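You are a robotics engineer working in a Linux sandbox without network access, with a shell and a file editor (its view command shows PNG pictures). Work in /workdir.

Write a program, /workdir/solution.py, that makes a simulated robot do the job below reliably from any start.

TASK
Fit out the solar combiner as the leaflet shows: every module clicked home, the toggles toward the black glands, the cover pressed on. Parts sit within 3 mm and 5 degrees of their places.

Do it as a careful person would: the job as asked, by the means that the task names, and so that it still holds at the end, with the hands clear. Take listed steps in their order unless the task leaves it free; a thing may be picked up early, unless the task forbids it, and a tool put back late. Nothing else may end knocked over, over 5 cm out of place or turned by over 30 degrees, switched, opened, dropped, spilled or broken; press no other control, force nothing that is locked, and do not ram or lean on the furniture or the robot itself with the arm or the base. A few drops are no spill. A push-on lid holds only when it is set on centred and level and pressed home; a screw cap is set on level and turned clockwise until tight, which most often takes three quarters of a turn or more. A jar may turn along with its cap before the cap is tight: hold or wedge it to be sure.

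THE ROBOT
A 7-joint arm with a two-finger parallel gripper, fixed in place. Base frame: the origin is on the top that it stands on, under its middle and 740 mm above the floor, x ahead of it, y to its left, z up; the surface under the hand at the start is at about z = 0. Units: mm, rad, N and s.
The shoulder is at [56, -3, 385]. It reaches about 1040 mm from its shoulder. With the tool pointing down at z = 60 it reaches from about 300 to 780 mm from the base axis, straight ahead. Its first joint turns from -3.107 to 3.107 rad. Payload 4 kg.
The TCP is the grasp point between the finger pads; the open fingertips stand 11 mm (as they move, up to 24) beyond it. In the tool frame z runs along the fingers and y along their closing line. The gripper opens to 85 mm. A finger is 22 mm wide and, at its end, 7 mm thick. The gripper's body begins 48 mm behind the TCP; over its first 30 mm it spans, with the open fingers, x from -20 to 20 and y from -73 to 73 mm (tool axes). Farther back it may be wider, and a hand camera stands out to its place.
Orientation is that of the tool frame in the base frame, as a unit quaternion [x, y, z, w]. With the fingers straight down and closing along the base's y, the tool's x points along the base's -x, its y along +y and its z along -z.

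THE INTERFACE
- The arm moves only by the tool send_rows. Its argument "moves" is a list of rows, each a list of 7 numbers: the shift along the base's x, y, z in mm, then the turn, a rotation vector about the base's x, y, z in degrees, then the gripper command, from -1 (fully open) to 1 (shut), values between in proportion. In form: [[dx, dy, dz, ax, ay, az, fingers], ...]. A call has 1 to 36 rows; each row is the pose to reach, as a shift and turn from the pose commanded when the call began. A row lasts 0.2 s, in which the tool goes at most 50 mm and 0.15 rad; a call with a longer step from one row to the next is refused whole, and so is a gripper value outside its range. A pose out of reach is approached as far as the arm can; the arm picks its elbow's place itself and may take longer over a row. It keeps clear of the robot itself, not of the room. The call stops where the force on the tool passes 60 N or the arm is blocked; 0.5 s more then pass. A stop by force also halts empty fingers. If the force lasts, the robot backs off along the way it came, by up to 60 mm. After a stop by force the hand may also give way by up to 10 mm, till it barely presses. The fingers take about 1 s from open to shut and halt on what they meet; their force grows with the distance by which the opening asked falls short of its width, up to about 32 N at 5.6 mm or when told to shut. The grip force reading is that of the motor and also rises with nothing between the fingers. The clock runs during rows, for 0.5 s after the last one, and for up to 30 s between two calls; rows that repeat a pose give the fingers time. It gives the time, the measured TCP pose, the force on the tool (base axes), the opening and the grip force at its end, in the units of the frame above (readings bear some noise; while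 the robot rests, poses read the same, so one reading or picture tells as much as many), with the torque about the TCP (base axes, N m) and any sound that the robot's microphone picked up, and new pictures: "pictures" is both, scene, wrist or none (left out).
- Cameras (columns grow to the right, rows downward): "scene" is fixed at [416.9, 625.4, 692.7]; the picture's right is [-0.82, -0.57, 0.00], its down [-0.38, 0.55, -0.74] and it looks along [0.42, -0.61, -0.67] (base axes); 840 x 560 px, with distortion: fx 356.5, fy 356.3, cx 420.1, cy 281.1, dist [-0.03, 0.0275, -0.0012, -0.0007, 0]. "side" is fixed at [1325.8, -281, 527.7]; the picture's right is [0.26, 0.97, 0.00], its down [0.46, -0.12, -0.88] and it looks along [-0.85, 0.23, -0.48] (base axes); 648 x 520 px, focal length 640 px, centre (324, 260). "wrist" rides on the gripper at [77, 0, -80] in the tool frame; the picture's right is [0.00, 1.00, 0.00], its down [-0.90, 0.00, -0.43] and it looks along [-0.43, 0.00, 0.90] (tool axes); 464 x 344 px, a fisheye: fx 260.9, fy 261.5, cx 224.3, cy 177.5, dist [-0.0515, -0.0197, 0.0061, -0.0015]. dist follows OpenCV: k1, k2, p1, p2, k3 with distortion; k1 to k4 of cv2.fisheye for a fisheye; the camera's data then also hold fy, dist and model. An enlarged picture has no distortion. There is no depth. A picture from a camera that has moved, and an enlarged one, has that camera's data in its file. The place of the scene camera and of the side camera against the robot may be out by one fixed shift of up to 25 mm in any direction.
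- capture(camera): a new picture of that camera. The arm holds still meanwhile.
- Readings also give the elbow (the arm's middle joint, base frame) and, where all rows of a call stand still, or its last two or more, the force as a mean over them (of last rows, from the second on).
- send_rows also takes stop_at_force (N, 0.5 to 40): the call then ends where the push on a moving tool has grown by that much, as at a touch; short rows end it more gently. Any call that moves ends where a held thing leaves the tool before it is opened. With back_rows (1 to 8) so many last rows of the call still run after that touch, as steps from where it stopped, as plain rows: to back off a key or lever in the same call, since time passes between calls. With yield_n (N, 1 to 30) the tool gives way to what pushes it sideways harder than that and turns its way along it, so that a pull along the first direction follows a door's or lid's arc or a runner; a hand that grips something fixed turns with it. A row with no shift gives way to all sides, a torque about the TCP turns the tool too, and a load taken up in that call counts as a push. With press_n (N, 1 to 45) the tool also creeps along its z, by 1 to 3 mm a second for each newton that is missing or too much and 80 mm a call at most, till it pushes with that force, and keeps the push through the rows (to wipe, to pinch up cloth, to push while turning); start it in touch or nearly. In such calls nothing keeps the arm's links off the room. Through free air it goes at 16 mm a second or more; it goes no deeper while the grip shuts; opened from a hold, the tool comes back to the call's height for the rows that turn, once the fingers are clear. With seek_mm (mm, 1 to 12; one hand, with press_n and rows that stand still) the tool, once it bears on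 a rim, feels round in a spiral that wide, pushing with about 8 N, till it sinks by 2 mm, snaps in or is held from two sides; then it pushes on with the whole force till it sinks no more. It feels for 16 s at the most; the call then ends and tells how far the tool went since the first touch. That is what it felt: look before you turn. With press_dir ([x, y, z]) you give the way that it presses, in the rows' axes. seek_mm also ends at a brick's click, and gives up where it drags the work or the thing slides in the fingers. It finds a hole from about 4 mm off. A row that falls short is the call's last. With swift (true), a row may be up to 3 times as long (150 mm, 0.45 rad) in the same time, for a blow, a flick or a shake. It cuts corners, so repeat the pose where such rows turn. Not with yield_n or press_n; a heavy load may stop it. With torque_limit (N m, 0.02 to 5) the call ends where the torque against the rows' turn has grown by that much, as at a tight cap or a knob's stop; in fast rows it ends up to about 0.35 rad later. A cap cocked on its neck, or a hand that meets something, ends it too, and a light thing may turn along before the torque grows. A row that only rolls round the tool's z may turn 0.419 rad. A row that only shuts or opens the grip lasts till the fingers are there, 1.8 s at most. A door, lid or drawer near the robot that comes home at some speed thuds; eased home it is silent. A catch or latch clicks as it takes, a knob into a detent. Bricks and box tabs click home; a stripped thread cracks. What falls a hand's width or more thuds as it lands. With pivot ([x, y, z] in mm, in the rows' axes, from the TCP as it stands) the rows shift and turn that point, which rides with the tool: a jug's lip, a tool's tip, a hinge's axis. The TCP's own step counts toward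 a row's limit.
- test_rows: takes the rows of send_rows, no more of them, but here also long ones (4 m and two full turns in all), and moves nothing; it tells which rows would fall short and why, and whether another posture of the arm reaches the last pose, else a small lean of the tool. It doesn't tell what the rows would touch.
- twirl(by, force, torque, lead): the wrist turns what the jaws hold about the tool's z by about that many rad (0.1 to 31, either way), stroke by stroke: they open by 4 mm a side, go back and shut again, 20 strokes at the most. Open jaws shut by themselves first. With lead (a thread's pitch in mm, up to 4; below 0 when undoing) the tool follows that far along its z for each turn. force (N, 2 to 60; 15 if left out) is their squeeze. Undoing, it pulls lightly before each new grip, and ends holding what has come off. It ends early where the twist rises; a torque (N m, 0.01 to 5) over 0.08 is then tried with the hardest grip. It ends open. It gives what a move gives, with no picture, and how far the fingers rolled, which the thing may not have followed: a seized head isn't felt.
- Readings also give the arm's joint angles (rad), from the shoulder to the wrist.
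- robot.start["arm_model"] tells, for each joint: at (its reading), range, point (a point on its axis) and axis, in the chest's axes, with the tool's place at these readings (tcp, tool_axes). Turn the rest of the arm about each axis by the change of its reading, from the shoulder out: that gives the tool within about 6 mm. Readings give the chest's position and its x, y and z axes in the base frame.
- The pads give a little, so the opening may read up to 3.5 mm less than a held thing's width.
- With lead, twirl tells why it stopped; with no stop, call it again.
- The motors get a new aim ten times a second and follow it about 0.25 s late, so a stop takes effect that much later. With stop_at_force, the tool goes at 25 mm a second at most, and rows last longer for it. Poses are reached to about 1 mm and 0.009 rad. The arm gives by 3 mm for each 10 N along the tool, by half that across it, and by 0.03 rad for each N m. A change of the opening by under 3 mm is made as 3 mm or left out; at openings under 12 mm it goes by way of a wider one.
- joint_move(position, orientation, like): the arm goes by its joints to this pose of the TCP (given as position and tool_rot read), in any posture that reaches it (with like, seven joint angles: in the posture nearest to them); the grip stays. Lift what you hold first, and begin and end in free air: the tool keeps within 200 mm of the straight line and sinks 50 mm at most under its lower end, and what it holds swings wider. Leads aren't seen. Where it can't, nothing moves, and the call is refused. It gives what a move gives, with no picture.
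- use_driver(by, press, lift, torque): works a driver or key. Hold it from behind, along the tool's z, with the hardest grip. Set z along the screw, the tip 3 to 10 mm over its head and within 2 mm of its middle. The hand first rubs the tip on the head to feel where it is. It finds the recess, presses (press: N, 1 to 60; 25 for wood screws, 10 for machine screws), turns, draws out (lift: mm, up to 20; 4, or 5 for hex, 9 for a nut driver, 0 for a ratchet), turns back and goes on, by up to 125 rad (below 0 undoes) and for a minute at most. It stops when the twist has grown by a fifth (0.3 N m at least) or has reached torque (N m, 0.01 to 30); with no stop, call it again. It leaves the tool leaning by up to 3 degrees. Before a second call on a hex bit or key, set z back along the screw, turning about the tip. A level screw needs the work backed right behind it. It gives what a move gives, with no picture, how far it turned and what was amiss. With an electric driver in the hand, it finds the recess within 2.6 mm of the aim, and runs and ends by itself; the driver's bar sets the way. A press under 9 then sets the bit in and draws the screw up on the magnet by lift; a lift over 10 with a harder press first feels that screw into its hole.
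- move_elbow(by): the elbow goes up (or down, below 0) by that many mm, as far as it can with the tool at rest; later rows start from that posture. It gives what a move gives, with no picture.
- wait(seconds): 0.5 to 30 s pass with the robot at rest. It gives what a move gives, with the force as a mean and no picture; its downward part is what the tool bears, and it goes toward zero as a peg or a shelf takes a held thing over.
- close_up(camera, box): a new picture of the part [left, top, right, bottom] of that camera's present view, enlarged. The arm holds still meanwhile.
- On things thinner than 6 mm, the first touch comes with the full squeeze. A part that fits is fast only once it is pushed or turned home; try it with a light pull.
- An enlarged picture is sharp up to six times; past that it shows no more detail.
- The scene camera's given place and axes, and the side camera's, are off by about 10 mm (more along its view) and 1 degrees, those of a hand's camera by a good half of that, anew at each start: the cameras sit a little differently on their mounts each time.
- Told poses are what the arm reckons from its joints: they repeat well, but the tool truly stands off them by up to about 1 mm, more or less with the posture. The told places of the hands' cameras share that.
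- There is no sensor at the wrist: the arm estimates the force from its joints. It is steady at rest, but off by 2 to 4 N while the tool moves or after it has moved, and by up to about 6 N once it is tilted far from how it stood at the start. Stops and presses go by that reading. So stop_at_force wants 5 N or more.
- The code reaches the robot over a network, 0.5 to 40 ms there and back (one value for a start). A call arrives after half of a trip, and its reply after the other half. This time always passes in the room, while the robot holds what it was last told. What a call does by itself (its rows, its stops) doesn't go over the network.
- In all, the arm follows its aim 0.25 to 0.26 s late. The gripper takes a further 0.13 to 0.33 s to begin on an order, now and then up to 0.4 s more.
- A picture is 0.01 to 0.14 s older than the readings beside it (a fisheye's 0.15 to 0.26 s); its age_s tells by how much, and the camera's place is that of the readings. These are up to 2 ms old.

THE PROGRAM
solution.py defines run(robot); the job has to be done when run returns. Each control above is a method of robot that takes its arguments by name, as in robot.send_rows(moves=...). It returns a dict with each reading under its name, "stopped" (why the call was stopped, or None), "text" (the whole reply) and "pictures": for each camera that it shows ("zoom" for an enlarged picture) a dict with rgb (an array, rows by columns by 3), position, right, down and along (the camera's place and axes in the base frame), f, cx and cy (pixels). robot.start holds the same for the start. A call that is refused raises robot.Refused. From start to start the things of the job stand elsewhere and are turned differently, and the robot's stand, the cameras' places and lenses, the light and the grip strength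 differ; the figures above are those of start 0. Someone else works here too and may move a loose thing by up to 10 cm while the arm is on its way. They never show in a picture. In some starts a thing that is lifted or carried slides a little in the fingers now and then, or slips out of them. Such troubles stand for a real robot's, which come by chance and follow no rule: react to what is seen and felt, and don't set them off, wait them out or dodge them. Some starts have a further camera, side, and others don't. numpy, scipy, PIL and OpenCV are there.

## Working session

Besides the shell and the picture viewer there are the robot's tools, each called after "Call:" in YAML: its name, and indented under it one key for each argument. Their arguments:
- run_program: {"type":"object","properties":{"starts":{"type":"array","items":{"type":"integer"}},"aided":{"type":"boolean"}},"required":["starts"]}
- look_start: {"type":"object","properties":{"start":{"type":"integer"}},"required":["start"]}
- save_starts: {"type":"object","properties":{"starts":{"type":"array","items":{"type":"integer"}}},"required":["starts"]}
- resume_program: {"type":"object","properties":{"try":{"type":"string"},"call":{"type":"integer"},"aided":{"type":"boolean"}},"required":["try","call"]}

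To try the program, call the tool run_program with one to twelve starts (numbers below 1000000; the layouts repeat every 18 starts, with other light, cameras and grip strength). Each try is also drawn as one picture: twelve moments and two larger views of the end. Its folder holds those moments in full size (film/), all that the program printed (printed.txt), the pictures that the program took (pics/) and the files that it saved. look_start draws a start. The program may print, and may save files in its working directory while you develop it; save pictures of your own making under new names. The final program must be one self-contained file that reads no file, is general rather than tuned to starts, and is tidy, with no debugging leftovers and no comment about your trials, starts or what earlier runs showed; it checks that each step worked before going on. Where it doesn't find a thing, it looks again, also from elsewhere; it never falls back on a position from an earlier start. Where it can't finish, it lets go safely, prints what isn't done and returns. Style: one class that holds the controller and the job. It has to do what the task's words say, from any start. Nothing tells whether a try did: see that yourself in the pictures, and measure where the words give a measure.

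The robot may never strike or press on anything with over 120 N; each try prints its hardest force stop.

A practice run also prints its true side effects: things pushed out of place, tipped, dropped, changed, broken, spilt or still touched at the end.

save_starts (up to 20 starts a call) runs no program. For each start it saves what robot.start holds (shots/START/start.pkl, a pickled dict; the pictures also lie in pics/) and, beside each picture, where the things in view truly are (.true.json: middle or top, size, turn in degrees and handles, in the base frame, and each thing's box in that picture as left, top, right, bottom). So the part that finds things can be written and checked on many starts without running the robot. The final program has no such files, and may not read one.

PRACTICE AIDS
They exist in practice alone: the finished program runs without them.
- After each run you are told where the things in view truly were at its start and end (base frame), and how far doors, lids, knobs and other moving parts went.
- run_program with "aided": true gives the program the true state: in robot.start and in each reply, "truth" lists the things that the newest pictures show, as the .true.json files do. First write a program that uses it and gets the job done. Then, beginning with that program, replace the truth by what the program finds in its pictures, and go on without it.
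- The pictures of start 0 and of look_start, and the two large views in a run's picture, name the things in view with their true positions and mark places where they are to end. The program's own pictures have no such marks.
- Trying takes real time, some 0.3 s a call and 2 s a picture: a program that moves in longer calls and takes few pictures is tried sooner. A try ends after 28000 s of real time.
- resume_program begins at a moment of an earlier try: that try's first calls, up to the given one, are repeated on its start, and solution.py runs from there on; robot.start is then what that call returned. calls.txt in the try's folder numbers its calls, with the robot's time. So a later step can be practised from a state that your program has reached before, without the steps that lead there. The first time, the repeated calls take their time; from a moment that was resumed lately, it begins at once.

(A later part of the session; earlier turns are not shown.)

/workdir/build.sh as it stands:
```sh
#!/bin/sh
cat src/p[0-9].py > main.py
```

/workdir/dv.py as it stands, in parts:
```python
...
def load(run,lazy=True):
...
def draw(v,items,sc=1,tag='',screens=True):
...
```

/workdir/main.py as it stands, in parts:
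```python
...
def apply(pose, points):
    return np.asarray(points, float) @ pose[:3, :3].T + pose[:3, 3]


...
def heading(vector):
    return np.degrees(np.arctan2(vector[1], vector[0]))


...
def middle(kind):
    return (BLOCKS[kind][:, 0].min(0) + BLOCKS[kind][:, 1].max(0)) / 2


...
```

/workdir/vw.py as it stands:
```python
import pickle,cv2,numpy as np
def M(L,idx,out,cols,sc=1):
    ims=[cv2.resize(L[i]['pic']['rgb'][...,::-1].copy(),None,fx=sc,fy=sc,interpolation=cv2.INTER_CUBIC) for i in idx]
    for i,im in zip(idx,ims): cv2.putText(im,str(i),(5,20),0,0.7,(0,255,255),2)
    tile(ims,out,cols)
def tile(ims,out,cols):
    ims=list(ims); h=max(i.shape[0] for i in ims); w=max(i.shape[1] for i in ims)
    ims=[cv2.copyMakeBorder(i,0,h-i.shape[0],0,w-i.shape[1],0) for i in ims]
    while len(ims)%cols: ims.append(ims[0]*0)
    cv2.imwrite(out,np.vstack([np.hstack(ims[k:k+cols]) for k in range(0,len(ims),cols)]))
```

```bash
cd /workdir; for s in 600 601 602 603 604 605; do echo == $s; grep -E 'LET FALL|study|Trouble|UNSEEN|nudge|NUDGE|stop [^s]|HEARD' runs/069_start$s/out.txt | grep -v 'as much as was asked' | cut -c1-150 | sed 's/the commanded pose is now.*//' | head -48; done | head -170
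```

```text
== 600
[78 128s] LET FALL breaker [ 46.5  13.7 105.8]
[82 138s]   UNSEEN string breaker [-90.0, 530.0, 26.0] box [ 60. 285.  26.] tilt 56 [-1.0, 53.0]
[109 203s] study [ 47. 311.  20.] calls 30 [('break:le(-90,530)1.07*', (1), [60.0, 285.0, 26.0], 56, (0.4))]
Trouble: the hand did not get through (stopped in row 1: the held thing left the tool; 
[174 333s]   UNSEEN string breaker [195.0, 408.0, 43.0] box [-62.   0.  43.] tilt 0 [7.0, 78.0]
[201 374s] study [-63.   0.  20.] calls 30 [('break:up(195,407)1.00*', (1), [-63.0, 1.0, 43.0], 0, (1.0))]
Trouble: the hand did not get through (stopped in row 2: the held thing left the tool; 
[247 460s]   UNSEEN string breaker [440.0, 228.0, 36.0] box [-242. -245.   36.] tilt 130 [-17.0, 89.0]
[272 507s] study [-186. -146.   20.] calls 28 [('break:fr(440,228)0.81', (1), [-242.0, -245.0, 36.0], 130, (0.5))]
[381 686s]   UNSEEN string breaker [265.0, 633.0, 9.0] box [163. -70.   9.] tilt 90 [0.0, 18.0]
Trouble: the breaker is not where it was.
[387 696s] study [205.   3.   9.] calls 3 [('break:le(265,633)1.11*', (0), [163.0, -69.0, 9.0], 90, (0.7))]
[509 898s] LET FALL breaker [-94.7   3.2 107.5]
[513 909s] study [-94. 301.  20.] calls 3 [('break:le(-42,339)1.00*', (0), [-131.0, 238.0, 9.0], 90, (0.6))]
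Trouble: the arm did not get there (the held thing left the tool; 
[607 1056s] study [  2. 196.  20.] calls 8 [('isola:up(-18,424)0.94*', (0), [-46.0, 213.0, 35.0], 0, (1.0))]
Trouble: the hand did not get through (stopped in row 4: the held thing left the tool; 
[652 1120s] study [ 57. 185.  20.] calls 3 [('isola:up(10,527)1.02*', (0), [57.0, 185.0, 35.0], 0, (1.4))]
[669 1151s] LET FALL isolator [ 9.6  3.4 88.4]
[674 1164s] study [ 10. 300.  20.] calls 4 [('isola:le(-29,477)1.13*', (0), [8.0, 224.0, 18.0], 90, (0.7))]
Trouble: the arm did not get there (the held thing left the tool; 
[797 1351s] study [-245. -147.   20.] calls 3 [('surge:up(260,314)0.89', (0), [-156.0, -64.0, 22.0], 0, (0.5))]
[819 1393s] LET FALL surge base [-77.1 -12.4  67.6]
[824 1406s] study [-76. 284.  20.] calls 4 [('surge:up(-82,383)0.78', (0), [-87.0, 277.0, 22.0], 0, (1.0))]
[934 1598s] LET FALL cartridge [141.7  -0.3  90.4]
[938 1609s] study [143. 296.  20.] calls 3 [('cartr:le(-43,616)0.95', (0), [146.0, 238.0, 9.0], 90, (1.1))]
   HEARD joint_move thud
Trouble: the arm did not get there (the held thing left the tool; 
[996 1693s] study [ 18. 174.  20.] calls 6 [('cartr:le(20,487)0.98', (0), [17.0, 176.0, 9.0], 90, (0.8))]
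[1157 1979s] LET FALL cartridge [130.4 -11.1  52.4]
[1161 1990s] study [132. 285.  20.] calls 3 [('cartr:up(-72,610)1.11*', (0), [140.0, 268.0, 21.0], 0, (0.9))]
   HEARD joint_move thud
Trouble: the arm did not get there (the held thing left the tool; 
[1183 2023s] study [94. 96. 20.] calls 3 [('cartr:up(89,564)1.12*', (0), [94.0, 106.0, 21.0], 0, (0.3))]
Trouble: the cartridge has moved in the fingers.
Trouble: the hand did not get through (stopped in row 2: the held thing left the tool; 
[1284 2179s] study [ 45. 175.  20.] calls 3 [('end s:le(11,545)0.95', (0), [75.0, 184.0, 4.0], 90, (0.8))]
[1379 2349s] LET FALL end stop [78.8 11.1 74.1]
[1383 2358s]   UNSEEN end stop [-102.0, 551.0, 16.0] box [ 81. 297.  16.] tilt 33 [-1.0, 32.0]
[1411 2404s] study [ 79. 308.  20.] calls 31 [('end s:up(-101,551)0.85', (1), [81.0, 297.0, 16.0], 34, (0.8))]
== 601
[82 147s] LET FALL breaker [-71.2  -8.8 105. ]
[86 156s]   UNSEEN string breaker [401.0, -206.0, 32.0] box [ 51. 208.  32.] tilt 39 [-1.0, 66.0]
[111 212s] study [ 24. 193.  20.] calls 28 [('break:up(401,-206)1.06*', (1), [51.0, 208.0, 31.0], 39, (0.7))]
[332 584s] LET FALL breaker [ 59.4   4.4 105.8]
[336 593s] study [147. 241.  20.] calls 3 [('break:le(322,-97)0.93*', (0), [184.0, 188.0, 9.0], 90, (0.8))]
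[520 902s] LET FALL isolator [ 37.4 -16.4 103.4]
[524 911s] study [131. 215.  20.] calls 3 [('isola:up(360,-131)1.04*', (0), [134.0, 184.0, 35.0], 0, (1.4))]
[624 1080s] LET FALL surge base [-117.1  -11.3   76.7]
[628 1090s] study [-20. 179.  20.] calls 3 [('surge:up(500,-241)0.76', (0), [-44.0, 163.0, 22.0], 0, (1.1))]
[767 1322s] LET FALL cartridge [111.8 -14.   39.6]
[771 1330s] study [202. 237.  20.] calls 3 [('cartr:le(301,-99)0.91', (0), [198.0, 203.0, 9.0], 90, (1.4))]
[950 1630s] LET FALL cartridge [-124.5   -0.6   75.1]
[954 1638s] study [-30. 187.  20.] calls 3 [('cartr:le(471,-217)0.91', (0), [-6.0, 166.0, 9.0], 90, (0.6))]
[1097 1887s] LET FALL end stop [-63.3  -2.6  55.1]
[1101 1896s] study [ 30. 201.  20.] calls 3 [('end s:le(430,-203)0.97', (0), [33.0, 186.0, 4.0], 90, (1.0))]
== 602
Trouble: the hand did not get through (stopped in row 2: the held thing left the tool; 
[81 134s] study [-165.  -87.   20.] calls 3 [('break:up(651,-189)1.08*', (0), [-164.0, -81.0, 35.0], 0, (1.0))]
[103 182s] LET FALL breaker [-146.5   -6.9   94.9]
[107 191s] study [-94. 280.  20.] calls 3 [('break:le(408,-373)0.93*', (0), [-123.0, 221.0, 8.0], 90, (1.1))]
Trouble: the hand did not get through (stopped in row 3: the held thing left the tool; 
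[128 225s] study [-179.   25.   20.] calls 3 [('break:le(602,-263)1.05*', (0), [-182.0, 5.0, 9.0], 90, (0.9))]
   HEARD joint_move thud
Trouble: the arm did not get there (the held thing left the tool; 
[151 264s]   UNSEEN string breaker [512.0, -180.0, 45.0] box [-59.  11.  45.] tilt 7 [5.0, 86.0]
[180 313s] study [-63.   0.  20.] calls 32 [('break:up(513,-180)1.03*', (1), [-60.0, 10.0, 44.0], 7, (0.9))]
Trouble: the hand did not get through (stopped in row 2: the held thing left the tool; 
[234 417s]   UNSEEN string breaker [522.0, -176.0, 43.0] box [-64.   1.  43.] tilt 0 [7.0, 78.0]
[263 466s] study [-63.  -0.  20.] calls 32 [('break:up(522,-175)1.01*', (1), [-63.0, 0.0, 42.0], 0, (1.2))]
[557 949s] LET FALL breaker [-55.9  -5.8  82.2]
[561 959s] study [ -4. 283.  20.] calls 3 [('break:up(282,-329)1.11*', (0), [-2.0, 278.0, 35.0], 0, (0.9))]
[648 1099s] LET FALL isolator [-125.8   -0.8  102.3]
[652 1108s] study [-74. 286.  20.] calls 3 [('isola:ri(378,-334)1.13*', (0), [-74.0, 214.0, 18.0], 90, (0.5))]
[816 1385s] LET FALL surge base [-106.2   -6.1   62.1]
[820 1394s] study [-55. 282.  20.] calls 3 [('surge:up(330,-336)0.78', (0), [-41.0, 250.0, 22.0], 0, (0.9))]
Trouble: the hand did not get through (stopped in row 2: the held thing left the tool; 
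[841 1424s] study [-42. 250.  20.] calls 3 [('surge:up(329,-330)0.75', (0), [-37.0, 246.0, 22.0], 0, (0.4))]
Trouble: the cartridge slipped out.
[972 1624s] study [-248.   76.   20.] calls 3 [('cartr:up(600,-357)1.10*', (0), [-247.0, 74.0, 21.0], 0, (0.6))]
[991 1660s] LET FALL cartridge [-42.9   5.7  95.4]
[995 1668s]   UNSEEN surge cartridge [297.0, -358.0, 24.0] box [-34. 289.  24.] tilt 90 [0.0, 47.0]
[1023 1716s] study [  9. 294.  20.] calls 31 [('cartr:ba(297,-358)0.98*', (1), [-34.0, 289.0, 23.0], 90, (1.1))]
[1209 2025s] LET FALL cartridge [-78.1  -3.4  75.4]
[1213 2034s]   UNSEEN surge cartridge [293.0, -347.0, 20.0] box [-23. 284.  20.] tilt 45 [-1.0, 41.0]
[1242 2085s] study [-27. 287.  20.] calls 32 [('cartr:up(293,-346)1.03*', (1), [-22.0, 283.0, 20.0], 45, (1.0))]
Trouble: the cartridge has moved in the fingers.
[1416 2364s] LET FALL end stop [-150.8    3.2   82.7]
[1420 2373s]   UNSEEN end stop [358.0, -425.0, 22.0] box [-124.  293.   22.] tilt 90 [0.0, 44.0]
[1447 2417s] study [-99. 292.  20.] calls 30 [('end s:fr(358,-424)0.81', (1), [-123.0, 292.0, 21.0], 90, (1.1))]
Trouble: the arm did not get there (the held thing left the tool; 
[1471 2465s] study [-242.   99.   20.] calls 4 [('end s:le(506,-314)0.76', (0), [-151.0, 110.0, 5.0], 90, (0.8))]
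Trouble: the end stop has moved in the fingers.
Trouble: the hand did not get through (stopped in row 2: the held thing left the tool; 
[1591 2670s] study [-251.   16.   20.] calls 3 [('end s:up(644,-318)0.99', (0), [-250.0, 15.0, 17.0], 0, (1.1))]
== 603
[72 111s] study [-113. -145.   20.] calls 6 [('end s:le(508,413)0.72', (0), [-28.0, -168.0, 4.0], 90, (0.7))]
[92 151s] LET FALL breaker [12.  -2.4 81.8]
[96 161s] study [-27. 227.  20.] calls 3 [('break:ri(502,79)0.97*', (0), [-22.0, 166.0, 9.0], 90, (0.7))]
   HEARD joint_move thud
Trouble: the arm did not get there (the held thing left the tool; 
[118 200s] study [-132.    9.   20.] calls 3 [('break:up(636,227)0.98*', (0), [-156.0, 18.0, 35.0], 0, (0.9))]
[221 363s]   UNSEEN surge base [699.0, 396.0, 18.0] box [-219. -151.   18.] tilt 90 [0.0, 36.0]
[225 371s] study [-218. -151.   18.] calls 3 [('surge:le(698,396)0.83', (0), [-218.0, -152.0, 18.0], 90, (0.7))]
Trouble: the breaker has moved in the fingers.
   HEARD joint_move thud
Trouble: the arm did not get there (the held thing left the tool; 
[294 480s] study [-71.  -2.  20.] calls 3 [('break:ri(612,325)0.86*', (0), [-132.0, -80.0, 9.0], 90, (2.8))]
   HEARD joint_move thud
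Trouble: the arm did not get there (the held thing left the tool; 
[320 532s]   UNSEEN string breaker [787.0, 269.0, 9.0] box [-307.  -25.    9.] tilt 90 [0.0, 18.0]
[332 556s] study [-152.   88.   20.] calls 15 [('break:le(786,269)0.89*', (0), [-306.0, -24.0, 9.0], 90, (0.9))]
[367 615s] study [-219. -151.   18.] calls 4 [('surge:le(698,395)0.70', (0), [-218.0, -150.0, 18.0], 90, (1.4))]
Trouble: the fingers did not close on the breaker as they should.
[426 706s] study [-132.  -79.    9.] calls 3 [('break:ri(616,327)1.07*', (0), [-136.0, -82.0, 9.0], 90, (0.1))]
Trouble: the arm did not get there (the held thing left the tool; 
[483 800s]   UNSEEN string breaker [790.0, 38.0, 9.0] box [-310.  206.    9.] tilt 90 [0.0, 18.0]
[490 813s] study [-238.    6.   20.] calls 10 [('break:le(790,38)0.84*', (0), [-310.0, 206.0, 9.0], 90, (0.3))]
   HEARD joint_move thud
Trouble: the arm did not get there (the held thing left the tool; 
[549 917s] study [-196.  115.   20.] calls 3 [('break:ri(659,85)1.00*', (0), [-179.0, 160.0, 9.0], 90, (0.5))]
[710 1196s] LET FALL isolator [-70.5  -8.9  95.3]
[714 1205s] study [-109.  233.   20.] calls 3 [('isola:up(580,26)1.12*', (0), [-100.0, 219.0, 35.0], 0, (0.6))]
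[811 1370s] LET FALL surge base [ 40.4 -13.7  65.5]
[815 1380s] study [ -0. 212.  20.] calls 3 [('surge:up(492,36)0.76', (0), [-12.0, 209.0, 22.0], 0, (0.3))]
[915 1560s] LET FALL cartridge [-14.6  -0.9  66.8]
[919 1569s] study [-53. 233.  20.] calls 3 [('cartr:le(531,79)0.81', (0), [-52.0, 166.0, 9.0], 90, (0.5))]
[1083 1848s] LET FALL cartridge [-121.9    5.8   93.9]
[1087 1858s] study [-158.  254.   20.] calls 3 [('cartr:le(631,61)0.78', (0), [-151.0, 184.0, 9.0], 90, (0.7))]
Trouble: the arm did not get there (the held thing left the tool; 
[1116 1907s] study [-174.  121.   20.] calls 3 [('cartr:le(596,125)0.78', (0), [-117.0, 119.0, 9.0], 90, (0.7))]
   HEARD joint_move thud
Trouble: the arm did not get there (the held thing left the tool; 
[1149 1965s] study [ 243. -113.   20.] calls 3 [('cartr:up(251,370)1.11*', (0), [229.0, -125.0, 21.0], 0, (0.9))]
[1249 2134s] LET FALL end stop [144.2 -11.1  61. ]
[1253 2145s] study [103. 202.  20.] calls 3 [('end s:up(378,54)0.96', (0), [102.0, 191.0, 17.0], 0, (0.8))]
== 604
[76 147s] LET FALL breaker [131.7   0.   72. ]
[80 156s] study [186. 246.  20.] calls 3 [('break:up(443,495)1.07*', (0), [193.0, 231.0, 35.0], 0, (1.0))]
[236 403s] LET FALL breaker [ 81.8  -8.5 108.6]
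[240 413s]   UNSEEN string breaker [391.0, 450.0, 27.0] box [124. 236.  27.] tilt 53 [-1.0, 56.0]
[268 501s] study [136. 237.  20.] calls 31 [('break:le(391,450)1.09*', (1), [125.0, 237.0, 26.0], 53, (0.6))]
[392 726s] LET FALL isolator [ -7.9  -4.6 107.9]
[396 737s] study [ 47. 240.  20.] calls 3 [('isola:up(369,378)1.11*', (0), [58.0, 201.0, 35.0], 0, (0.6))]
[522 957s] LET FALL surge base [-55.2  -3.3  85.7]
[526 966s] study [  0. 241.  20.] calls 3 [('surge:le(335,333)0.86', (0), [2.0, 194.0, 18.0], 90, (0.5))]
Trouble: the cartridge is not where it was.
[671 1210s] LET FALL cartridge [-134.5    1.1   77. ]
[675 1220s] study [-79. 245.  20.] calls 3 [('cartr:le(348,206)0.94', (0), [-78.0, 95.0, 8.0], 90, (0.8))]
[833 1487s] LET FALL cartridge [-109.9   -1.8   88.7]
[837 1497s] study [-55. 242.  20.] calls 3 [('cartr:le(337,367)0.95', (0), [28.0, 216.0, 9.0], 90, (0.5))]
[1048 1881s] LET FALL end stop [78.5 25.6 91.3]
[1053 1894s] study [134. 271.  20.] calls 4 [('end s:le(411,440)0.82', (0), [132.0, 215.0, 4.0], 90, (0.8))]
== 605
[80 139s] LET FALL breaker [-68.8 -13.6  89.1]
[84 149s] study [-79. 246.  20.] calls 3 [('break:le(597,-254)1.01*', (0), [-117.0, 198.0, 9.0], 90, (0.6))]
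Trouble: the hand did not get through (stopped in row 1: the held thing left the tool; 
[183 299s] study [-232.  -90.   20.] calls 3 [('break:ri(698,3)1.10*', (0), [-218.0, -58.0, 9.0], 90, (0.5))]
Trouble: the hand did not get through (stopped in row 2: the held thing left the tool; 
[201 336s] study [-217.  -58.   20.] calls 3 [('break:ri(700,3)1.10*', (0), [-220.0, -58.0, 9.0], 90, (0.4))]
Trouble: the arm did not get there (the held thing left the tool; 
[254 428s] study [-265.  -27.   20.] calls 3 [('break:ri(884,-11)0.92*', (0), [-404.0, -44.0, 9.0], 90, (0.4))]
[423 730s] LET FALL breaker [ 7.   1.8 92.4]
[427 739s]   UNSEEN clear cover [339.0, -215.0, 39.0] box [141. 160.  39.] tilt 0 [0.0, 77.0]
[448 770s] study [ -4. 262.  20.] calls 24 [('break:le(469,-277)0.88*', (0), [11.0, 222.0, 9.0], 90, (0.4)), ('cover:up(340,-215)0.78', (0), [140.0, 1
[689 1205s] LET FALL isolator [21.1 -0.9 96.7]
[693 1214s] study [ 11. 259.  20.] calls 3 [('isola:le(475,-237)1.13*', (0), [5.0, 182.0, 18.0], 90, (0.8))]
[821 1445s] LET FALL surge base [-109.5    7.7   95.1]
[825 1455s] study [-120.  266.   20.] calls 3 [('surge:le(608,-253)0.83', (0), [-128.0, 198.0, 18.0], 90, (0.5))]
```

```bash
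cd /workdir; grep -n -v '~' runs/069_start603/out.txt | awk -F'[][ ]' '{print}' | sed -n '/^[0-9]*:\[294 /,/^[0-9]*:\[440 /p' | cut -c1-190 | head -40; grep -c 'LET FALL' runs/069_*/out.txt; python3 - <<'E'
from dv import *
L=load('069_start603')
ims=[]
for v in L['views']:
    if v.n in (294,) or 405<v.n<430:
        t=[t for t in v.truth if 'breaker' in t['name'] and np.linalg.norm(np.subtract(t['centre'][:2],(612,325)))<30]
        print(v.n,[(x['centre'],x['yaw'],x['tilt']) for x in t],[(apply(p,middle(k)).round(1),round(heading(p[:3,1]))) for k,p in v.items if k=='breaker' and np.linalg.norm(apply(p,middle(k))[:2]-(612,325))<30])
        ims.append(cv2.resize(draw(v,v.items,2,v.n,False),(400,400)))
ims=(ims+[ims[0]*0]*6)[:6]
cv2.imwrite('v/a.png',np.vstack([np.hstack(ims[:3]),np.hstack(ims[3:])]))
E
```

```text
72:[294 480s]   note - + break:ri(612,325)0.86*
73:[294 480s] study [-71.  -2.  20.] calls 3 [('break:ri(612,325)0.86*', (0), [-132.0, -80.0, 9.0], 90, (2.8))]
74:[294 480s] PICK break:ri(501,79)1.04* w 45 tilt 35
75:[311 518s]   hold [-0.1  0.3 -0.   0.  -0.  -0. ] 0.72 open 44.8
76:[311 518s] put_down upright
77:   HEARD joint_move thud
78:Trouble: the arm did not get there (the held thing left the tool; the commanded pose is now the measured one).
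79:[320 532s]   UNSEEN string breaker [787.0, 269.0, 9.0] box [-307.  -25.    9.] tilt 90 [0.0, 18.0]
80:[332 556s]   note - + break:le(786,269)0.89*
81:[332 556s] study [-152.   88.   20.] calls 15 [('break:le(786,269)0.89*', (0), [-306.0, -24.0, 9.0], 90, (0.9))]
82:[332 556s] PICK break:le(786,269)0.89* w 45 tilt 45
83:[347 582s]   hold [-0.9 -0.1 -0.2 -0.1 -0.   0. ] 0.86 open 44.8
84:[347 582s] put_down upright
85:[349 588s] DETOUR 1.6 0.0 [0.44, 0.95, -0.04, 1.6, -0.88, -0.36, 0.61] [0.19, 0.86, -0.02, 1.59, -1.1, 0.19, -0.13] 0.01 True
86:[353 593s]   hold [0. 0. 0. 0. 0. 0.] 0.8 open 44.8
87:[357 597s]   hold [0. 0. 0. 0. 0. 0.] 0.85 open 44.8
88:[358 600s]    stop stopped in row 10: the force on the tool changed by as much as was asked; the commanded pose now lies on the row's line, as far along as the tool got 
89:[362 605s]   note - surge:le(699,396)0.64 +
90:[367 615s]   note - + surge:le(698,395)0.70
91:[367 615s] study [-219. -151.   18.] calls 4 [('surge:le(698,395)0.70', (0), [-218.0, -150.0, 18.0], 90, (1.4))]
92:[367 615s] PICK break:up(707,139)1.00* w 45 tilt 0
93:[381 634s]   hold [-0.2  0.1  0.3 -0.   0.1 -0. ] 0.79 open 44.8
94:[381 634s] push_home
95:[387 642s]   hold [0. 0. 0. 0. 0. 0.] 0.8 open 44.8
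96:[390 648s]   hold [0. 0. 0. 0. 0. 0.] 0.64 open 44.8
104:[404 666s]   seat b0.95/0.5/0.1* calls 0 [([0.0, -0.0, 0.4], 0)]
105:[404 666s] SEATED breaker
106:[404 666s] inspect break:ri(612,324)0.71*
107:[407 668s] PICK break:ri(611,324)1.01* w 45 tilt 10
108:[420 695s]    stop stopped in row 1: the held thing left the tool; the commanded pose is now the measured one 
109:Trouble: the fingers did not close on the breaker as they should.
110:[426 706s]   note - + break:ri(616,327)1.07*
111:[426 706s] study [-132.  -79.    9.] calls 3 [('break:ri(616,327)1.07*', (0), [-136.0, -82.0, 9.0], 90, (0.1))]
112:[426 706s] PICK break:ri(616,327)1.07* w 45 tilt 10
113:[440 729s]   hold [-0.6 -0.1 -2.8  0.   0.  -0. ] 0.72 open 44.8
runs/069_start600/out.txt:7
runs/069_start601/out.txt:7
runs/069_start602/out.txt:7
runs/069_start603/out.txt:6
runs/069_start604/out.txt:7
runs/069_start605/out.txt:7
294 [([611.0, 324.0, 11.0], -164.0, 86)] [(array([612.3, 324.9,   8.7]), -75)]
407 [([611.0, 324.0, 11.0], -164.0, 86)] [(array([611.4, 324.1,   9.2]), -75)]
414 [([611.0, 324.0, 11.0], -164.0, 86)] [(array([612.1, 324.4,   9.1]), -75)]
417 [([611.0, 324.0, 11.0], -164.0, 86)] [(array([612. , 324.1,   9.1]), -74)]
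426 [([616.0, 327.0, 9.0], 14.0, 90)] [(array([616.1, 327. ,   9. ]), -76)]
```

View /workdir/v/a.png

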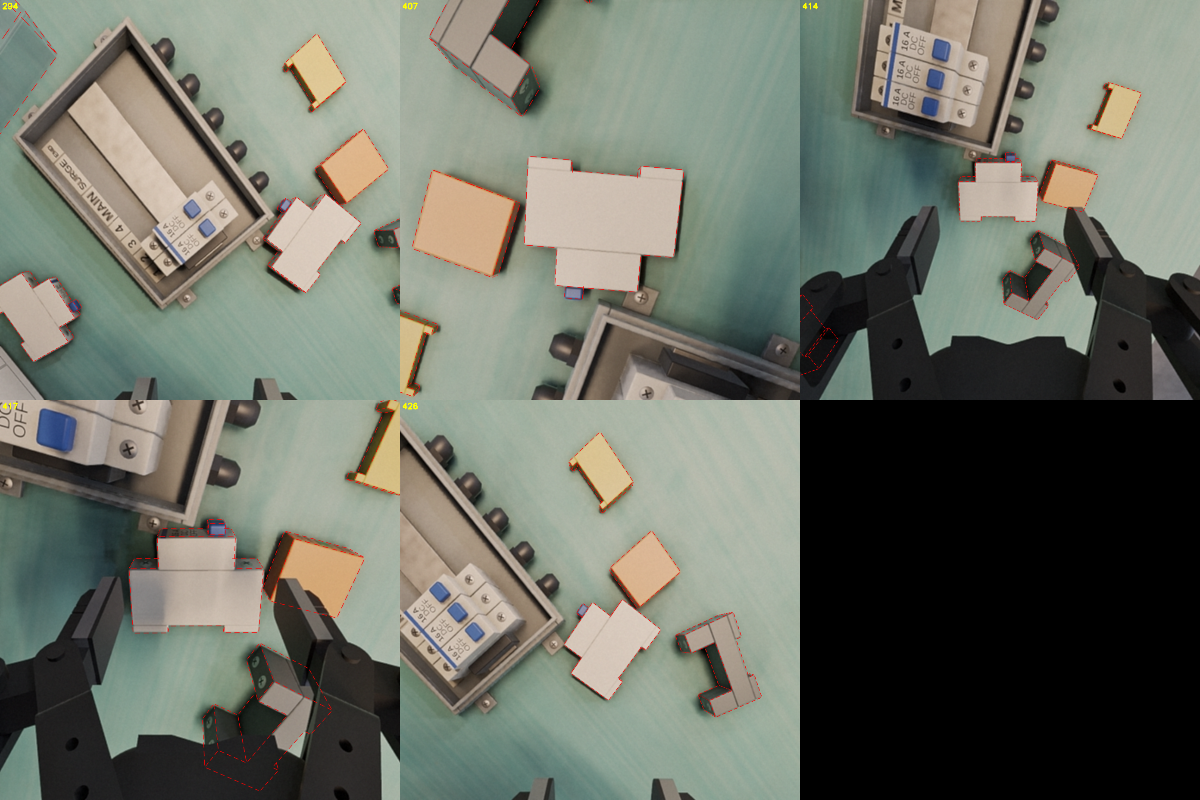

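```bash
cd /workdir; ./build.sh; cp main.py solution.py; cp main.py main_v9.py; rm -rf src_v9; cp -r src src_v9; diff main_v8.py main_v9.py | grep -c '^[<>]'; python3 -m pyflakes solution.py 2>&1 | head; awk 'length>120' solution.py; grep -n -E 'open\(|pickle|truth|import ' solution.py
```

```text
65
python3.13: No module named pyflakes
7:import itertools
8:from collections import Counter
9:from contextlib import suppress
10:from dataclasses import dataclass
11:from functools import lru_cache
12:from types import SimpleNamespace
14:import cv2
15:import numpy as np
16:from scipy.fft import irfft2, next_fast_len, rfft2
17:from scipy.ndimage import uniform_filter
18:from scipy.optimize import least_squares
19:from scipy.spatial.transform import Rotation
```

Call:
run_program:
  starts: [700,701,702,703,704,705,706,707,708,709,710,711]

```text
start 700: the program ran to its end; ended at 1424 s after 903 calls; force stops 0; side effects: none; picture: runs/070_start700/film.png
truly, at the start (base frame, mm): string breaker middle [468.0, -82.0, 36.0], turned 11.0 degrees; string breaker middle [389.0, -16.0, 36.0], turned 33.0 degrees; string breaker middle [398.0, -145.0, 36.0], turned 79.0 degrees; string breaker middle [248.0, -123.0, 36.0], turned 60.0 degrees; main isolator middle [631.0, -27.0, 18.0], turned 155.0 degrees; surge base middle [233.0, 70.0, 18.0], turned -121.0 degrees; surge cartridge middle [422.0, 288.0, 9.0], turned -81.0 degrees; surge cartridge middle [763.0, 200.0, 9.0], turned -10.0 degrees; end stop middle [725.0, 73.0, 5.0], turned -8.0 degrees; clear cover middle [635.0, 356.0, 39.0], turned 50.0 degrees; leaflet middle [234.0, 379.0, 133.0], turned 57.0 degrees
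truly, at the end (base frame, mm): string breaker middle [423.0, 76.0, 43.0], turned 45.0 degrees; string breaker middle [461.0, 115.0, 43.0], turned 45.0 degrees; string breaker middle [436.0, 89.0, 43.0], turned 45.0 degrees; string breaker middle [448.0, 102.0, 43.0], turned 45.0 degrees; main isolator middle [480.0, 134.0, 43.0], turned 45.0 degrees; surge base middle [506.0, 159.0, 30.0], turned 45.0 degrees; surge cartridge middle [499.0, 153.0, 51.0], turned 45.0 degrees; surge cartridge middle [511.0, 165.0, 51.0], turned -135.0 degrees; end stop middle [522.0, 175.0, 24.0], turned 45.0 degrees; clear cover middle [470.0, 124.0, 65.0], turned 45.0 degrees; leaflet middle [234.0, 379.0, 133.0], turned 57.0 degrees
Trouble: the arm did not get there (the held thing left the tool; the commanded pose is now the measured one).
Trouble: the hand did not get through (stopped in row 2: the held thing left the tool; the commanded pose is now the measured one).
Trouble: the hand did not get through (stopped in row 3: the held thing left the tool; the commanded pose is now the measured one).
Trouble: the hand did not get through (stopped in row 2: the held thing left the tool; the commanded pose is now the measured one).
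Trouble: the isolator has moved in the fingers.
Trouble: something is in the way to the surge base.
All parts have clicked home and the cover is on.

start 701: the program ran to its end; ended at 1371 s after 844 calls; force stops 0; side effects: none; picture: runs/070_start701/film.png
truly, at the start (base frame, mm): string breaker middle [617.0, 314.0, 36.0], turned -139.0 degrees; string breaker middle [684.0, 333.0, 36.0], turned 177.0 degrees; string breaker middle [726.0, 323.0, 36.0], turned -180.0 degrees; string breaker middle [800.0, 197.0, 36.0], turned -146.0 degrees; main isolator middle [686.0, 138.0, 18.0], turned 32.0 degrees; surge base middle [460.0, 114.0, 18.0], turned -121.0 degrees; surge cartridge middle [548.0, 398.0, 9.0], turned 70.0 degrees; surge cartridge middle [321.0, 439.0, 9.0], turned 121.0 degrees; end stop middle [101.0, 269.0, 5.0], turned 8.0 degrees; clear cover middle [287.0, 138.0, 39.0], turned 98.0 degrees; leaflet middle [440.0, -93.0, 133.0], turned 177.0 degrees
truly, at the end (base frame, mm): string breaker middle [547.0, 245.0, 43.0], turned 180.0 degrees; string breaker middle [529.0, 245.0, 43.0], turned 180.0 degrees; string breaker middle [511.0, 245.0, 43.0], turned -180.0 degrees; string breaker middle [493.0, 245.0, 43.0], turned -180.0 degrees; main isolator middle [466.0, 245.0, 43.0], turned 180.0 degrees; surge base middle [430.0, 245.0, 30.0], turned 180.0 degrees; surge cartridge middle [420.0, 245.0, 51.0], turned -180.0 degrees; surge cartridge middle [438.0, 245.0, 51.0], turned 0.0 degrees; end stop middle [407.0, 245.0, 24.0], turned 0.0 degrees; clear cover middle [480.0, 245.0, 65.0], turned 180.0 degrees; leaflet middle [440.0, -93.0, 133.0], turned 177.0 degrees
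Trouble: the cartridge has moved in the fingers.
Trouble: the arm did not get there (the held thing left the tool; the commanded pose is now the measured one).
All parts have clicked home and the cover is on.

start 702: the program ran to its end; ended at 2019 s after 1239 calls; force stops 0; side effects: none; picture: runs/070_start702/film.png
truly, at the start (base frame, mm): string breaker middle [694.0, -57.0, 36.0], turned 139.0 degrees; string breaker middle [767.0, -79.0, 36.0], turned 155.0 degrees; string breaker middle [683.0, -270.0, 36.0], turned 119.0 degrees; string breaker middle [841.0, -169.0, 36.0], turned 112.0 degrees; main isolator middle [723.0, -346.0, 18.0], turned -42.0 degrees; surge base middle [574.0, -226.0, 18.0], turned 77.0 degrees; surge cartridge middle [443.0, -109.0, 9.0], turned -140.0 degrees; surge cartridge middle [357.0, 91.0, 9.0], turned -54.0 degrees; end stop middle [297.0, 149.0, 5.0], turned -161.0 degrees; clear cover middle [496.0, 224.0, 39.0], turned -110.0 degrees; leaflet middle [315.0, -278.0, 133.0], turned 127.0 degrees
truly, at the end (base frame, mm): string breaker middle [560.0, -72.0, 43.0], turned 135.0 degrees; string breaker middle [547.0, -59.0, 43.0], turned 135.0 degrees; string breaker middle [522.0, -34.0, 43.0], turned 135.0 degrees; string breaker middle [535.0, -47.0, 43.0], turned 135.0 degrees; main isolator middle [503.0, -15.0, 43.0], turned 135.0 degrees; surge base middle [477.0, 11.0, 30.0], turned 135.0 degrees; surge cartridge middle [470.0, 18.0, 51.0], turned 135.0 degrees; surge cartridge middle [483.0, 5.0, 51.0], turned 135.0 degrees; end stop middle [461.0, 27.0, 24.0], turned -45.0 degrees; clear cover middle [513.0, -25.0, 65.0], turned 135.0 degrees; leaflet middle [315.0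, -278.0, 133.0], turned 127.0 degrees
Trouble: the hand did not get through (stopped in row 2: the held thing left the tool; the commanded pose is now the measured one).
Trouble: the arm did not get there (the held thing left the tool; the commanded pose is now the measured one).
Trouble: the hand did not get through (stopped in row 2: the held thing left the tool; the commanded pose is now the measured one).
Trouble: the breaker has moved in the fingers.
Trouble: the hand did not get through (stopped in row 3: the held thing left the tool; the commanded pose is now the measured one).
Trouble: the breaker has moved in the fingers.
Trouble: the hand did not get through (stopped in row 2: the held thing left the tool; the commanded pose is now the measured one).
Trouble: the hand did not get through (stopped in row 3: the held thing left the tool; the commanded pose is now the measured one).
Trouble: the arm did not get there (the held thing left the tool; the commanded pose is now the measured one).
Trouble: the hand did not get through (stopped in row 2: the held thing left the tool; the commanded pose is now the measured one).
Trouble: the arm did not get there (the held thing left the tool; the commanded pose is now the measured one).
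Trouble: the arm did not get there (the held thing left the tool; the commanded pose is now the measured one).
Trouble: the arm did not get there (the held thing left the tool; the commanded pose is now the measured one).
All parts have clicked home and the cover is on.

start 703: the program ran to its end; ended at 1399 s after 888 calls; force stops 0; side effects: none; picture: runs/070_start703/film.png
truly, at the start (base frame, mm): string breaker middle [649.0, 80.0, 36.0], turned -176.0 degrees; string breaker middle [672.0, 177.0, 36.0], turned 149.0 degrees; string breaker middle [660.0, 278.0, 36.0], turned 163.0 degrees; string breaker middle [731.0, 63.0, 36.0], turned -148.0 degrees; main isolator middle [388.0, 280.0, 18.0], turned 104.0 degrees; surge base middle [520.0, 10.0, 18.0], turned 65.0 degrees; surge cartridge middle [135.0, 269.0, 9.0], turned -139.0 degrees; surge cartridge middle [511.0, 288.0, 9.0], turned -160.0 degrees; end stop middle [432.0, 26.0, 5.0], turned 41.0 degrees; clear cover middle [270.0, 29.0, 39.0], turned -159.0 degrees; leaflet middle [552.0, -189.0, 133.0], turned 179.0 degrees
truly, at the end (base frame, mm): string breaker middle [547.0, 145.0, 43.0], turned -180.0 degrees; string breaker middle [529.0, 145.0, 43.0], turned 180.0 degrees; string breaker middle [493.0, 145.0, 43.0], turned 180.0 degrees; string breaker middle [511.0, 145.0, 43.0], turned 180.0 degrees; main isolator middle [466.0, 145.0, 43.0], turned -180.0 degrees; surge base middle [430.0, 145.0, 30.0], turned -180.0 degrees; surge cartridge middle [422.0, 145.0, 51.0], turned -180.0 degrees; surge cartridge middle [439.0, 145.0, 51.0], turned 180.0 degrees; end stop middle [407.0, 145.0, 24.0], turned -180.0 degrees; clear cover middle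 [480.0, 145.0, 65.0], turned 180.0 degrees; leaflet middle [552.0, -189.0, 133.0], turned 179.0 degrees
Trouble: the breaker has moved in the fingers.
Trouble: the hand did not get through (stopped in row 3: the held thing left the tool; the commanded pose is now the measured one).
Trouble: the hand did not get through (stopped in row 2: the held thing left the tool; the commanded pose is now the measured one).
Trouble: the hand did not get through (stopped in row 3: the held thing left the tool; the commanded pose is now the measured one).
Trouble: the end stop is not where it was.
All parts have clicked home and the cover is on.

start 704: the program ran to its end; ended at 1228 s after 761 calls; force stops 0; side effects: none; picture: runs/070_start704/film.png
truly, at the start (base frame, mm): string breaker middle [578.0, 314.0, 36.0], turned -134.0 degrees; string breaker middle [658.0, 317.0, 36.0], turned -129.0 degrees; string breaker middle [708.0, 381.0, 36.0], turned -162.0 degrees; string breaker middle [573.0, 416.0, 36.0], turned -127.0 degrees; main isolator middle [555.0, 131.0, 18.0], turned 100.0 degrees; surge base middle [564.0, 517.0, 18.0], turned -130.0 degrees; surge cartridge middle [400.0, 477.0, 9.0], turned 106.0 degrees; surge cartridge middle [303.0, 268.0, 9.0], turned 161.0 degrees; end stop middle [394.0, 361.0, 5.0], turned -48.0 degrees; clear cover middle [321.0, -30.0, 39.0], turned -150.0 degrees
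truly, at the end (base frame, mm): string breaker middle [471.0, 252.0, 43.0], turned -135.0 degrees; string breaker middle [496.0, 277.0, 43.0], turned -135.0 degrees; string breaker middle [458.0, 239.0, 43.0], turned -135.0 degrees; string breaker middle [484.0, 265.0, 43.0], turned -135.0 degrees; main isolator middle [439.0, 220.0, 43.0], turned -135.0 degrees; surge base middle [414.0, 195.0, 30.0], turned -135.0 degrees; surge cartridge middle [420.0, 201.0, 51.0], turned -135.0 degrees; surge cartridge middle [407.0, 188.0, 51.0], turned -135.0 degrees; end stop middle [397.0, 178.0, 24.0], turned -135.0 degrees; clear cover middle [449.0, 230.0, 65.0], turned -135.0 degrees; leaflet middle [626.0, -89.0, 133.0], turned -142.0 degrees
All parts have clicked home and the cover is on.

start 705: the program ran to its end; ended at 1184 s after 729 calls; force stops 0; side effects: none; picture: runs/070_start705/film.png
truly, at the start (base frame, mm): string breaker middle [369.0, 50.0, 36.0], turned 49.0 degrees; string breaker middle [464.0, -43.0, 36.0], turned 27.0 degrees; string breaker middle [390.0, -99.0, 36.0], turned 31.0 degrees; string breaker middle [371.0, -150.0, 36.0], turned 54.0 degrees; main isolator middle [589.0, -23.0, 18.0], turned 149.0 degrees; surge base middle [260.0, 100.0, 18.0], turned 122.0 degrees; surge cartridge middle [325.0, 186.0, 9.0], turned -21.0 degrees; surge cartridge middle [774.0, 130.0, 9.0], turned -173.0 degrees; end stop middle [676.0, 264.0, 5.0], turned 147.0 degrees; clear cover middle [619.0, 386.0, 39.0], turned 56.0 degrees; leaflet middle [286.0, 381.0, 133.0], turned 46.0 degrees
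truly, at the end (base frame, mm): string breaker middle [423.0, 76.0, 43.0], turned 45.0 degrees; string breaker middle [436.0, 89.0, 43.0], turned 45.0 degrees; string breaker middle [448.0, 102.0, 43.0], turned 45.0 degrees; string breaker middle [461.0, 115.0, 43.0], turned 45.0 degrees; main isolator middle [480.0, 134.0, 43.0], turned 45.0 degrees; surge base middle [506.0, 159.0, 30.0], turned -135.0 degrees; surge cartridge middle [499.0, 153.0, 51.0], turned 45.0 degrees; surge cartridge middle [511.0, 165.0, 51.0], turned 45.0 degrees; end stop middle [522.0, 175.0, 24.0], turned -135.0 degrees; clear cover middle [470.0, 124.0, 65.0], turned 45.0 degrees; leaflet middle [286.0, 381.0, 133.0], turned 46.0 degrees
All parts have clicked home and the cover is on.

start 706: the program ran to its end; ended at 1114 s after 712 calls; force stops 0; side effects: none; picture: runs/070_start706/film.png
truly, at the start (base frame, mm): string breaker middle [671.0, -144.0, 36.0], turned 130.0 degrees; string breaker middle [627.0, -257.0, 36.0], turned 124.0 degrees; string breaker middle [734.0, -149.0, 36.0], turned 132.0 degrees; string breaker middle [738.0, -383.0, 36.0], turned 165.0 degrees; main isolator middle [547.0, -365.0, 18.0], turned 63.0 degrees; surge base middle [830.0, -234.0, 18.0], turned 12.0 degrees; surge cartridge middle [530.0, -19.0, 9.0], turned -103.0 degrees; surge cartridge middle [425.0, -264.0, 9.0], turned 162.0 degrees; end stop middle [440.0, 71.0, 5.0], turned 163.0 degrees; clear cover middle [285.0, -66.0, 39.0], turned 100.0 degrees
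truly, at the end (base frame, mm): string breaker middle [560.0, -213.0, 43.0], turned 135.0 degrees; string breaker middle [535.0, -188.0, 43.0], turned 135.0 degrees; string breaker middle [547.0, -201.0, 43.0], turned 135.0 degrees; string breaker middle [522.0, -175.0, 43.0], turned 135.0 degrees; main isolator middle [503.0, -156.0, 43.0], turned 135.0 degrees; surge base middle [477.0, -131.0, 30.0], turned 135.0 degrees; surge cartridge middle [471.0, -125.0, 51.0], turned 135.0 degrees; surge cartridge middle [484.0, -137.0, 50.0], turned 135.0 degrees; end stop middle [461.0, -114.0, 24.0], turned 135.0 degrees; clear cover middle [513.0, -166.0, 65.0], turned 135.0 degrees; leaflet middle [243.0, -407.0, 133.0], turned 140.0 degrees
Trouble: something is in the way to the isolator.
Trouble: the arm did not get there (the held thing left the tool; the commanded pose is now the measured one).
Trouble: the hand did not get through (stopped in row 2: the held thing left the tool; the commanded pose is now the measured one).
Trouble: the arm did not get there (the held thing left the tool; the commanded pose is now the measured one).
All parts have clicked home and the cover is on.

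start 707: the program ran to its end; ended at 1867 s after 1213 calls; force stops 0; side effects: none; picture: runs/070_start707/film.png
truly, at the start (base frame, mm): string breaker middle [640.0, -126.0, 36.0], turned 145.0 degrees; string breaker middle [638.0, -325.0, 36.0], turned 132.0 degrees; string breaker middle [695.0, -345.0, 36.0], turned 151.0 degrees; string breaker middle [713.0, -403.0, 36.0], turned 137.0 degrees; main isolator middle [527.0, -452.0, 18.0], turned -73.0 degrees; surge base middle [770.0, -506.0, 18.0], turned -96.0 degrees; surge cartridge middle [311.0, 80.0, 9.0], turned 11.0 degrees; surge cartridge middle [384.0, 3.0, 9.0], turned 40.0 degrees; end stop middle [554.0, 14.0, 5.0], turned -100.0 degrees; clear cover middle [257.0, -127.0, 39.0], turned 110.0 degrees
truly, at the end (base frame, mm): string breaker middle [525.0, -249.0, 43.0], turned 135.0 degrees; string breaker middle [499.0, -223.0, 43.0], turned 135.0 degrees; string breaker middle [512.0, -236.0, 43.0], turned 135.0 degrees; string breaker middle [487.0, -211.0, 43.0], turned 135.0 degrees; main isolator middle [467.0, -192.0, 43.0], turned 135.0 degrees; surge base middle [442.0, -166.0, 30.0], turned 135.0 degrees; surge cartridge middle [449.0, -173.0, 51.0], turned 135.0 degrees; surge cartridge middle [436.0, -160.0, 50.0], turned 135.0 degrees; end stop middle [426.0, -150.0, 24.0], turned 135.0 degrees; clear cover middle [477.0, -201.0, 65.0], turned 135.0 degrees; leaflet middle [297.0, -537.0, 133.0], turned 142.0 degrees
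Trouble: the hand did not get through (stopped in row 1: the held thing left the tool; the commanded pose is now the measured one).
Trouble: the arm did not get there (the held thing left the tool; the commanded pose is now the measured one).
Trouble: the arm did not get there (the held thing left the tool; the commanded pose is now the measured one).
Trouble: the surge base is not where it was.
Trouble: the hand did not get through (stopped in row 2: the force on the tool changed by as much as was asked; the commanded pose now lies on the row's line, as far along as the tool got).
Trouble: the surge base did not get down to the table.
Trouble: the surge base has moved in the fingers.
Trouble: the cartridge is not where it was.
Trouble: the hand did not get through (stopped in row 2: the held thing left the tool; the commanded pose is now the measured one).
Trouble: the arm did not get there (the held thing left the tool; the commanded pose is now the measured one).
Trouble: the arm did not get there (the held thing left the tool; the commanded pose is now the measured one).
Trouble: the end stop has moved in the fingers.
All parts have clicked home and the cover is on.

start 708: the program ran to its end; ended at 1191 s after 724 calls; force stops 0; side effects: none; picture: runs/070_start708/film.png
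truly, at the start (base frame, mm): string breaker middle [321.0, 310.0, 36.0], turned 110.0 degrees; string breaker middle [196.0, 301.0, 36.0], turned 107.0 degrees; string breaker middle [263.0, 246.0, 36.0], turned 75.0 degrees; string breaker middle [246.0, 185.0, 36.0], turned 93.0 degrees; main isolator middle [-1.0, 471.0, 18.0], turned -71.0 degrees; surge base middle [103.0, 353.0, 18.0], turned -160.0 degrees; surge cartridge middle [362.0, 587.0, 9.0], turned -41.0 degrees; surge cartridge middle [363.0, 435.0, 9.0], turned 167.0 degrees; end stop middle [244.0, 780.0, 5.0], turned -15.0 degrees; clear cover middle [80.0, 744.0, 39.0], turned 56.0 degrees; leaflet middle [-198.0, 471.0, 133.0], turned 90.0 degrees
truly, at the end (base frame, mm): string breaker middle [195.0, 403.0, 43.0], turned 90.0 degrees; string breaker middle [195.0, 439.0, 43.0], turned 90.0 degrees; string breaker middle [195.0, 421.0, 43.0], turned 90.0 degrees; string breaker middle [195.0, 457.0, 43.0], turned 90.0 degrees; main isolator middle [195.0, 484.0, 43.0], turned 90.0 degrees; surge base middle [195.0, 520.0, 30.0], turned 90.0 degrees; surge cartridge middle [195.0, 528.0, 51.0], turned -90.0 degrees; surge cartridge middle [195.0, 511.0, 51.0], turned -90.0 degrees; end stop middle [195.0, 543.0, 24.0], turned -90.0 degrees; clear cover middle [195.0, 470.0, 65.0], turned -90.0 degrees; leaflet middle [-198.0, 471.0, 133.0], turned 90.0 degrees
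All parts have clicked home and the cover is on.

start 709: the program ran to its end; ended at 1413 s after 882 calls; force stops 0; side effects: none; picture: runs/070_start709/film.png
truly, at the start (base frame, mm): string breaker middle [720.0, -26.0, 36.0], turned 145.0 degrees; string breaker middle [740.0, -103.0, 36.0], turned 162.0 degrees; string breaker middle [860.0, -171.0, 36.0], turned 98.0 degrees; string breaker middle [908.0, -251.0, 36.0], turned 103.0 degrees; main isolator middle [720.0, -300.0, 18.0], turned 33.0 degrees; surge base middle [655.0, -415.0, 18.0], turned -86.0 degrees; surge cartridge middle [434.0, 148.0, 9.0], turned -24.0 degrees; surge cartridge middle [520.0, 214.0, 9.0], turned 31.0 degrees; end stop middle [642.0, 122.0, 5.0], turned 137.0 degrees; clear cover middle [347.0, 63.0, 39.0], turned 132.0 degrees; leaflet middle [316.0, -271.0, 133.0], turned 150.0 degrees
truly, at the end (base frame, mm): string breaker middle [631.0, -143.0, 43.0], turned 135.0 degrees; string breaker middle [618.0, -130.0, 43.0], turned 135.0 degrees; string breaker middle [593.0, -105.0, 43.0], turned 135.0 degrees; string breaker middle [605.0, -117.0, 43.0], turned 135.0 degrees; main isolator middle [573.0, -85.0, 43.0], turned 135.0 degrees; surge base middle [548.0, -60.0, 30.0], turned 135.0 degrees; surge cartridge middle [554.0, -66.0, 51.0], turned 135.0 degrees; surge cartridge middle [541.0, -53.0, 51.0], turned -45.0 degrees; end stop middle [532.0, -44.0, 24.0], turned 135.0 degrees; clear cover middle [583.0, -95.0, 65.0], turned 135.0 degrees; leaflet middle [316.0, -271.0, 133.0], turned 150.0 degrees
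Trouble: the hand did not get through (stopped in row 2: the held thing left the tool; the commanded pose is now the measured one).
Trouble: the arm did not get there (the held thing left the tool; the commanded pose is now the measured one).
Trouble: the arm did not get there (the held thing left the tool; the commanded pose is now the measured one).
All parts have clicked home and the cover is on.

start 710: the program ran to its end; ended at 1348 s after 828 calls; force stops 0; side effects: none; picture: runs/070_start710/film.png
truly, at the start (base frame, mm): string breaker middle [655.0, -186.0, 36.0], turned 126.0 degrees; string breaker middle [587.0, -275.0, 36.0], turned 171.0 degrees; string breaker middle [689.0, -242.0, 36.0], turned 141.0 degrees; string breaker middle [793.0, -257.0, 36.0], turned 131.0 degrees; main isolator middle [804.0, -377.0, 18.0], turned 135.0 degrees; surge base middle [549.0, -373.0, 18.0], turned 133.0 degrees; surge cartridge middle [398.0, 17.0, 9.0], turned 37.0 degrees; surge cartridge middle [413.0, -281.0, 9.0], turned -7.0 degrees; end stop middle [283.0, 181.0, 5.0], turned -65.0 degrees; clear cover middle [293.0, -148.0, 39.0], turned 128.0 degrees; leaflet middle [168.0, -369.0, 133.0], turned 136.0 degrees
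truly, at the end (base frame, mm): string breaker middle [525.0, -178.0, 43.0], turned 135.0 degrees; string breaker middle [512.0, -165.0, 43.0], turned 135.0 degrees; string breaker middle [499.0, -153.0, 43.0], turned 135.0 degrees; string breaker middle [487.0, -140.0, 43.0], turned 135.0 degrees; main isolator middle [467.0, -121.0, 43.0], turned 135.0 degrees; surge base middle [442.0, -95.0, 30.0], turned -45.0 degrees; surge cartridge middle [448.0, -102.0, 51.0], turned -45.0 degrees; surge cartridge middle [436.0, -89.0, 51.0], turned 135.0 degrees; end stop middle [426.0, -79.0, 24.0], turned -45.0 degrees; clear cover middle [477.0, -131.0, 65.0], turned 135.0 degrees; leaflet middle [168.0, -369.0, 133.0], turned 136.0 degrees
Trouble: the hand did not get through (stopped in row 2: the held thing left the tool; the commanded pose is now the measured one).
Trouble: the surge base has moved in the fingers.
All parts have clicked home and the cover is on.

start 711: the program ran to its end; ended at 1106 s after 702 calls; force stops 0; side effects: none; picture: runs/070_start711/film.png
truly, at the start (base frame, mm): string breaker middle [616.0, 214.0, 36.0], turned -159.0 degrees; string breaker middle [671.0, 216.0, 36.0], turned -176.0 degrees; string breaker middle [760.0, 165.0, 36.0], turned 157.0 degrees; string breaker middle [825.0, 355.0, 36.0], turned -152.0 degrees; main isolator middle [872.0, 126.0, 18.0], turned -51.0 degrees; surge base middle [699.0, 396.0, 18.0], turned 75.0 degrees; surge cartridge middle [283.0, 364.0, 9.0], turned 137.0 degrees; surge cartridge middle [593.0, 389.0, 9.0], turned -5.0 degrees; end stop middle [508.0, 413.0, 5.0], turned 89.0 degrees; clear cover middle [261.0, 174.0, 39.0], turned -174.0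 degrees; leaflet middle [505.0, -83.0, 133.0], turned 172.0 degrees
truly, at the end (base frame, mm): string breaker middle [547.0, 245.0, 43.0], turned -180.0 degrees; string breaker middle [529.0, 245.0, 43.0], turned 180.0 degrees; string breaker middle [511.0, 245.0, 43.0], turned 180.0 degrees; string breaker middle [493.0, 245.0, 43.0], turned 180.0 degrees; main isolator middle [466.0, 245.0, 43.0], turned 180.0 degrees; surge base middle [430.0, 245.0, 30.0], turned -180.0 degrees; surge cartridge middle [422.0, 245.0, 51.0], turned 180.0 degrees; surge cartridge middle [439.0, 245.0, 51.0], turned -180.0 degrees; end stop middle [407.0, 245.0, 24.0], turned 180.0 degrees; clear cover middle [480.0, 245.0, 65.0], turned -180.0 degrees; leaflet middle [505.0, -83.0, 133.0], turned 172.0 degrees
All parts have clicked home and the cover is on.
```

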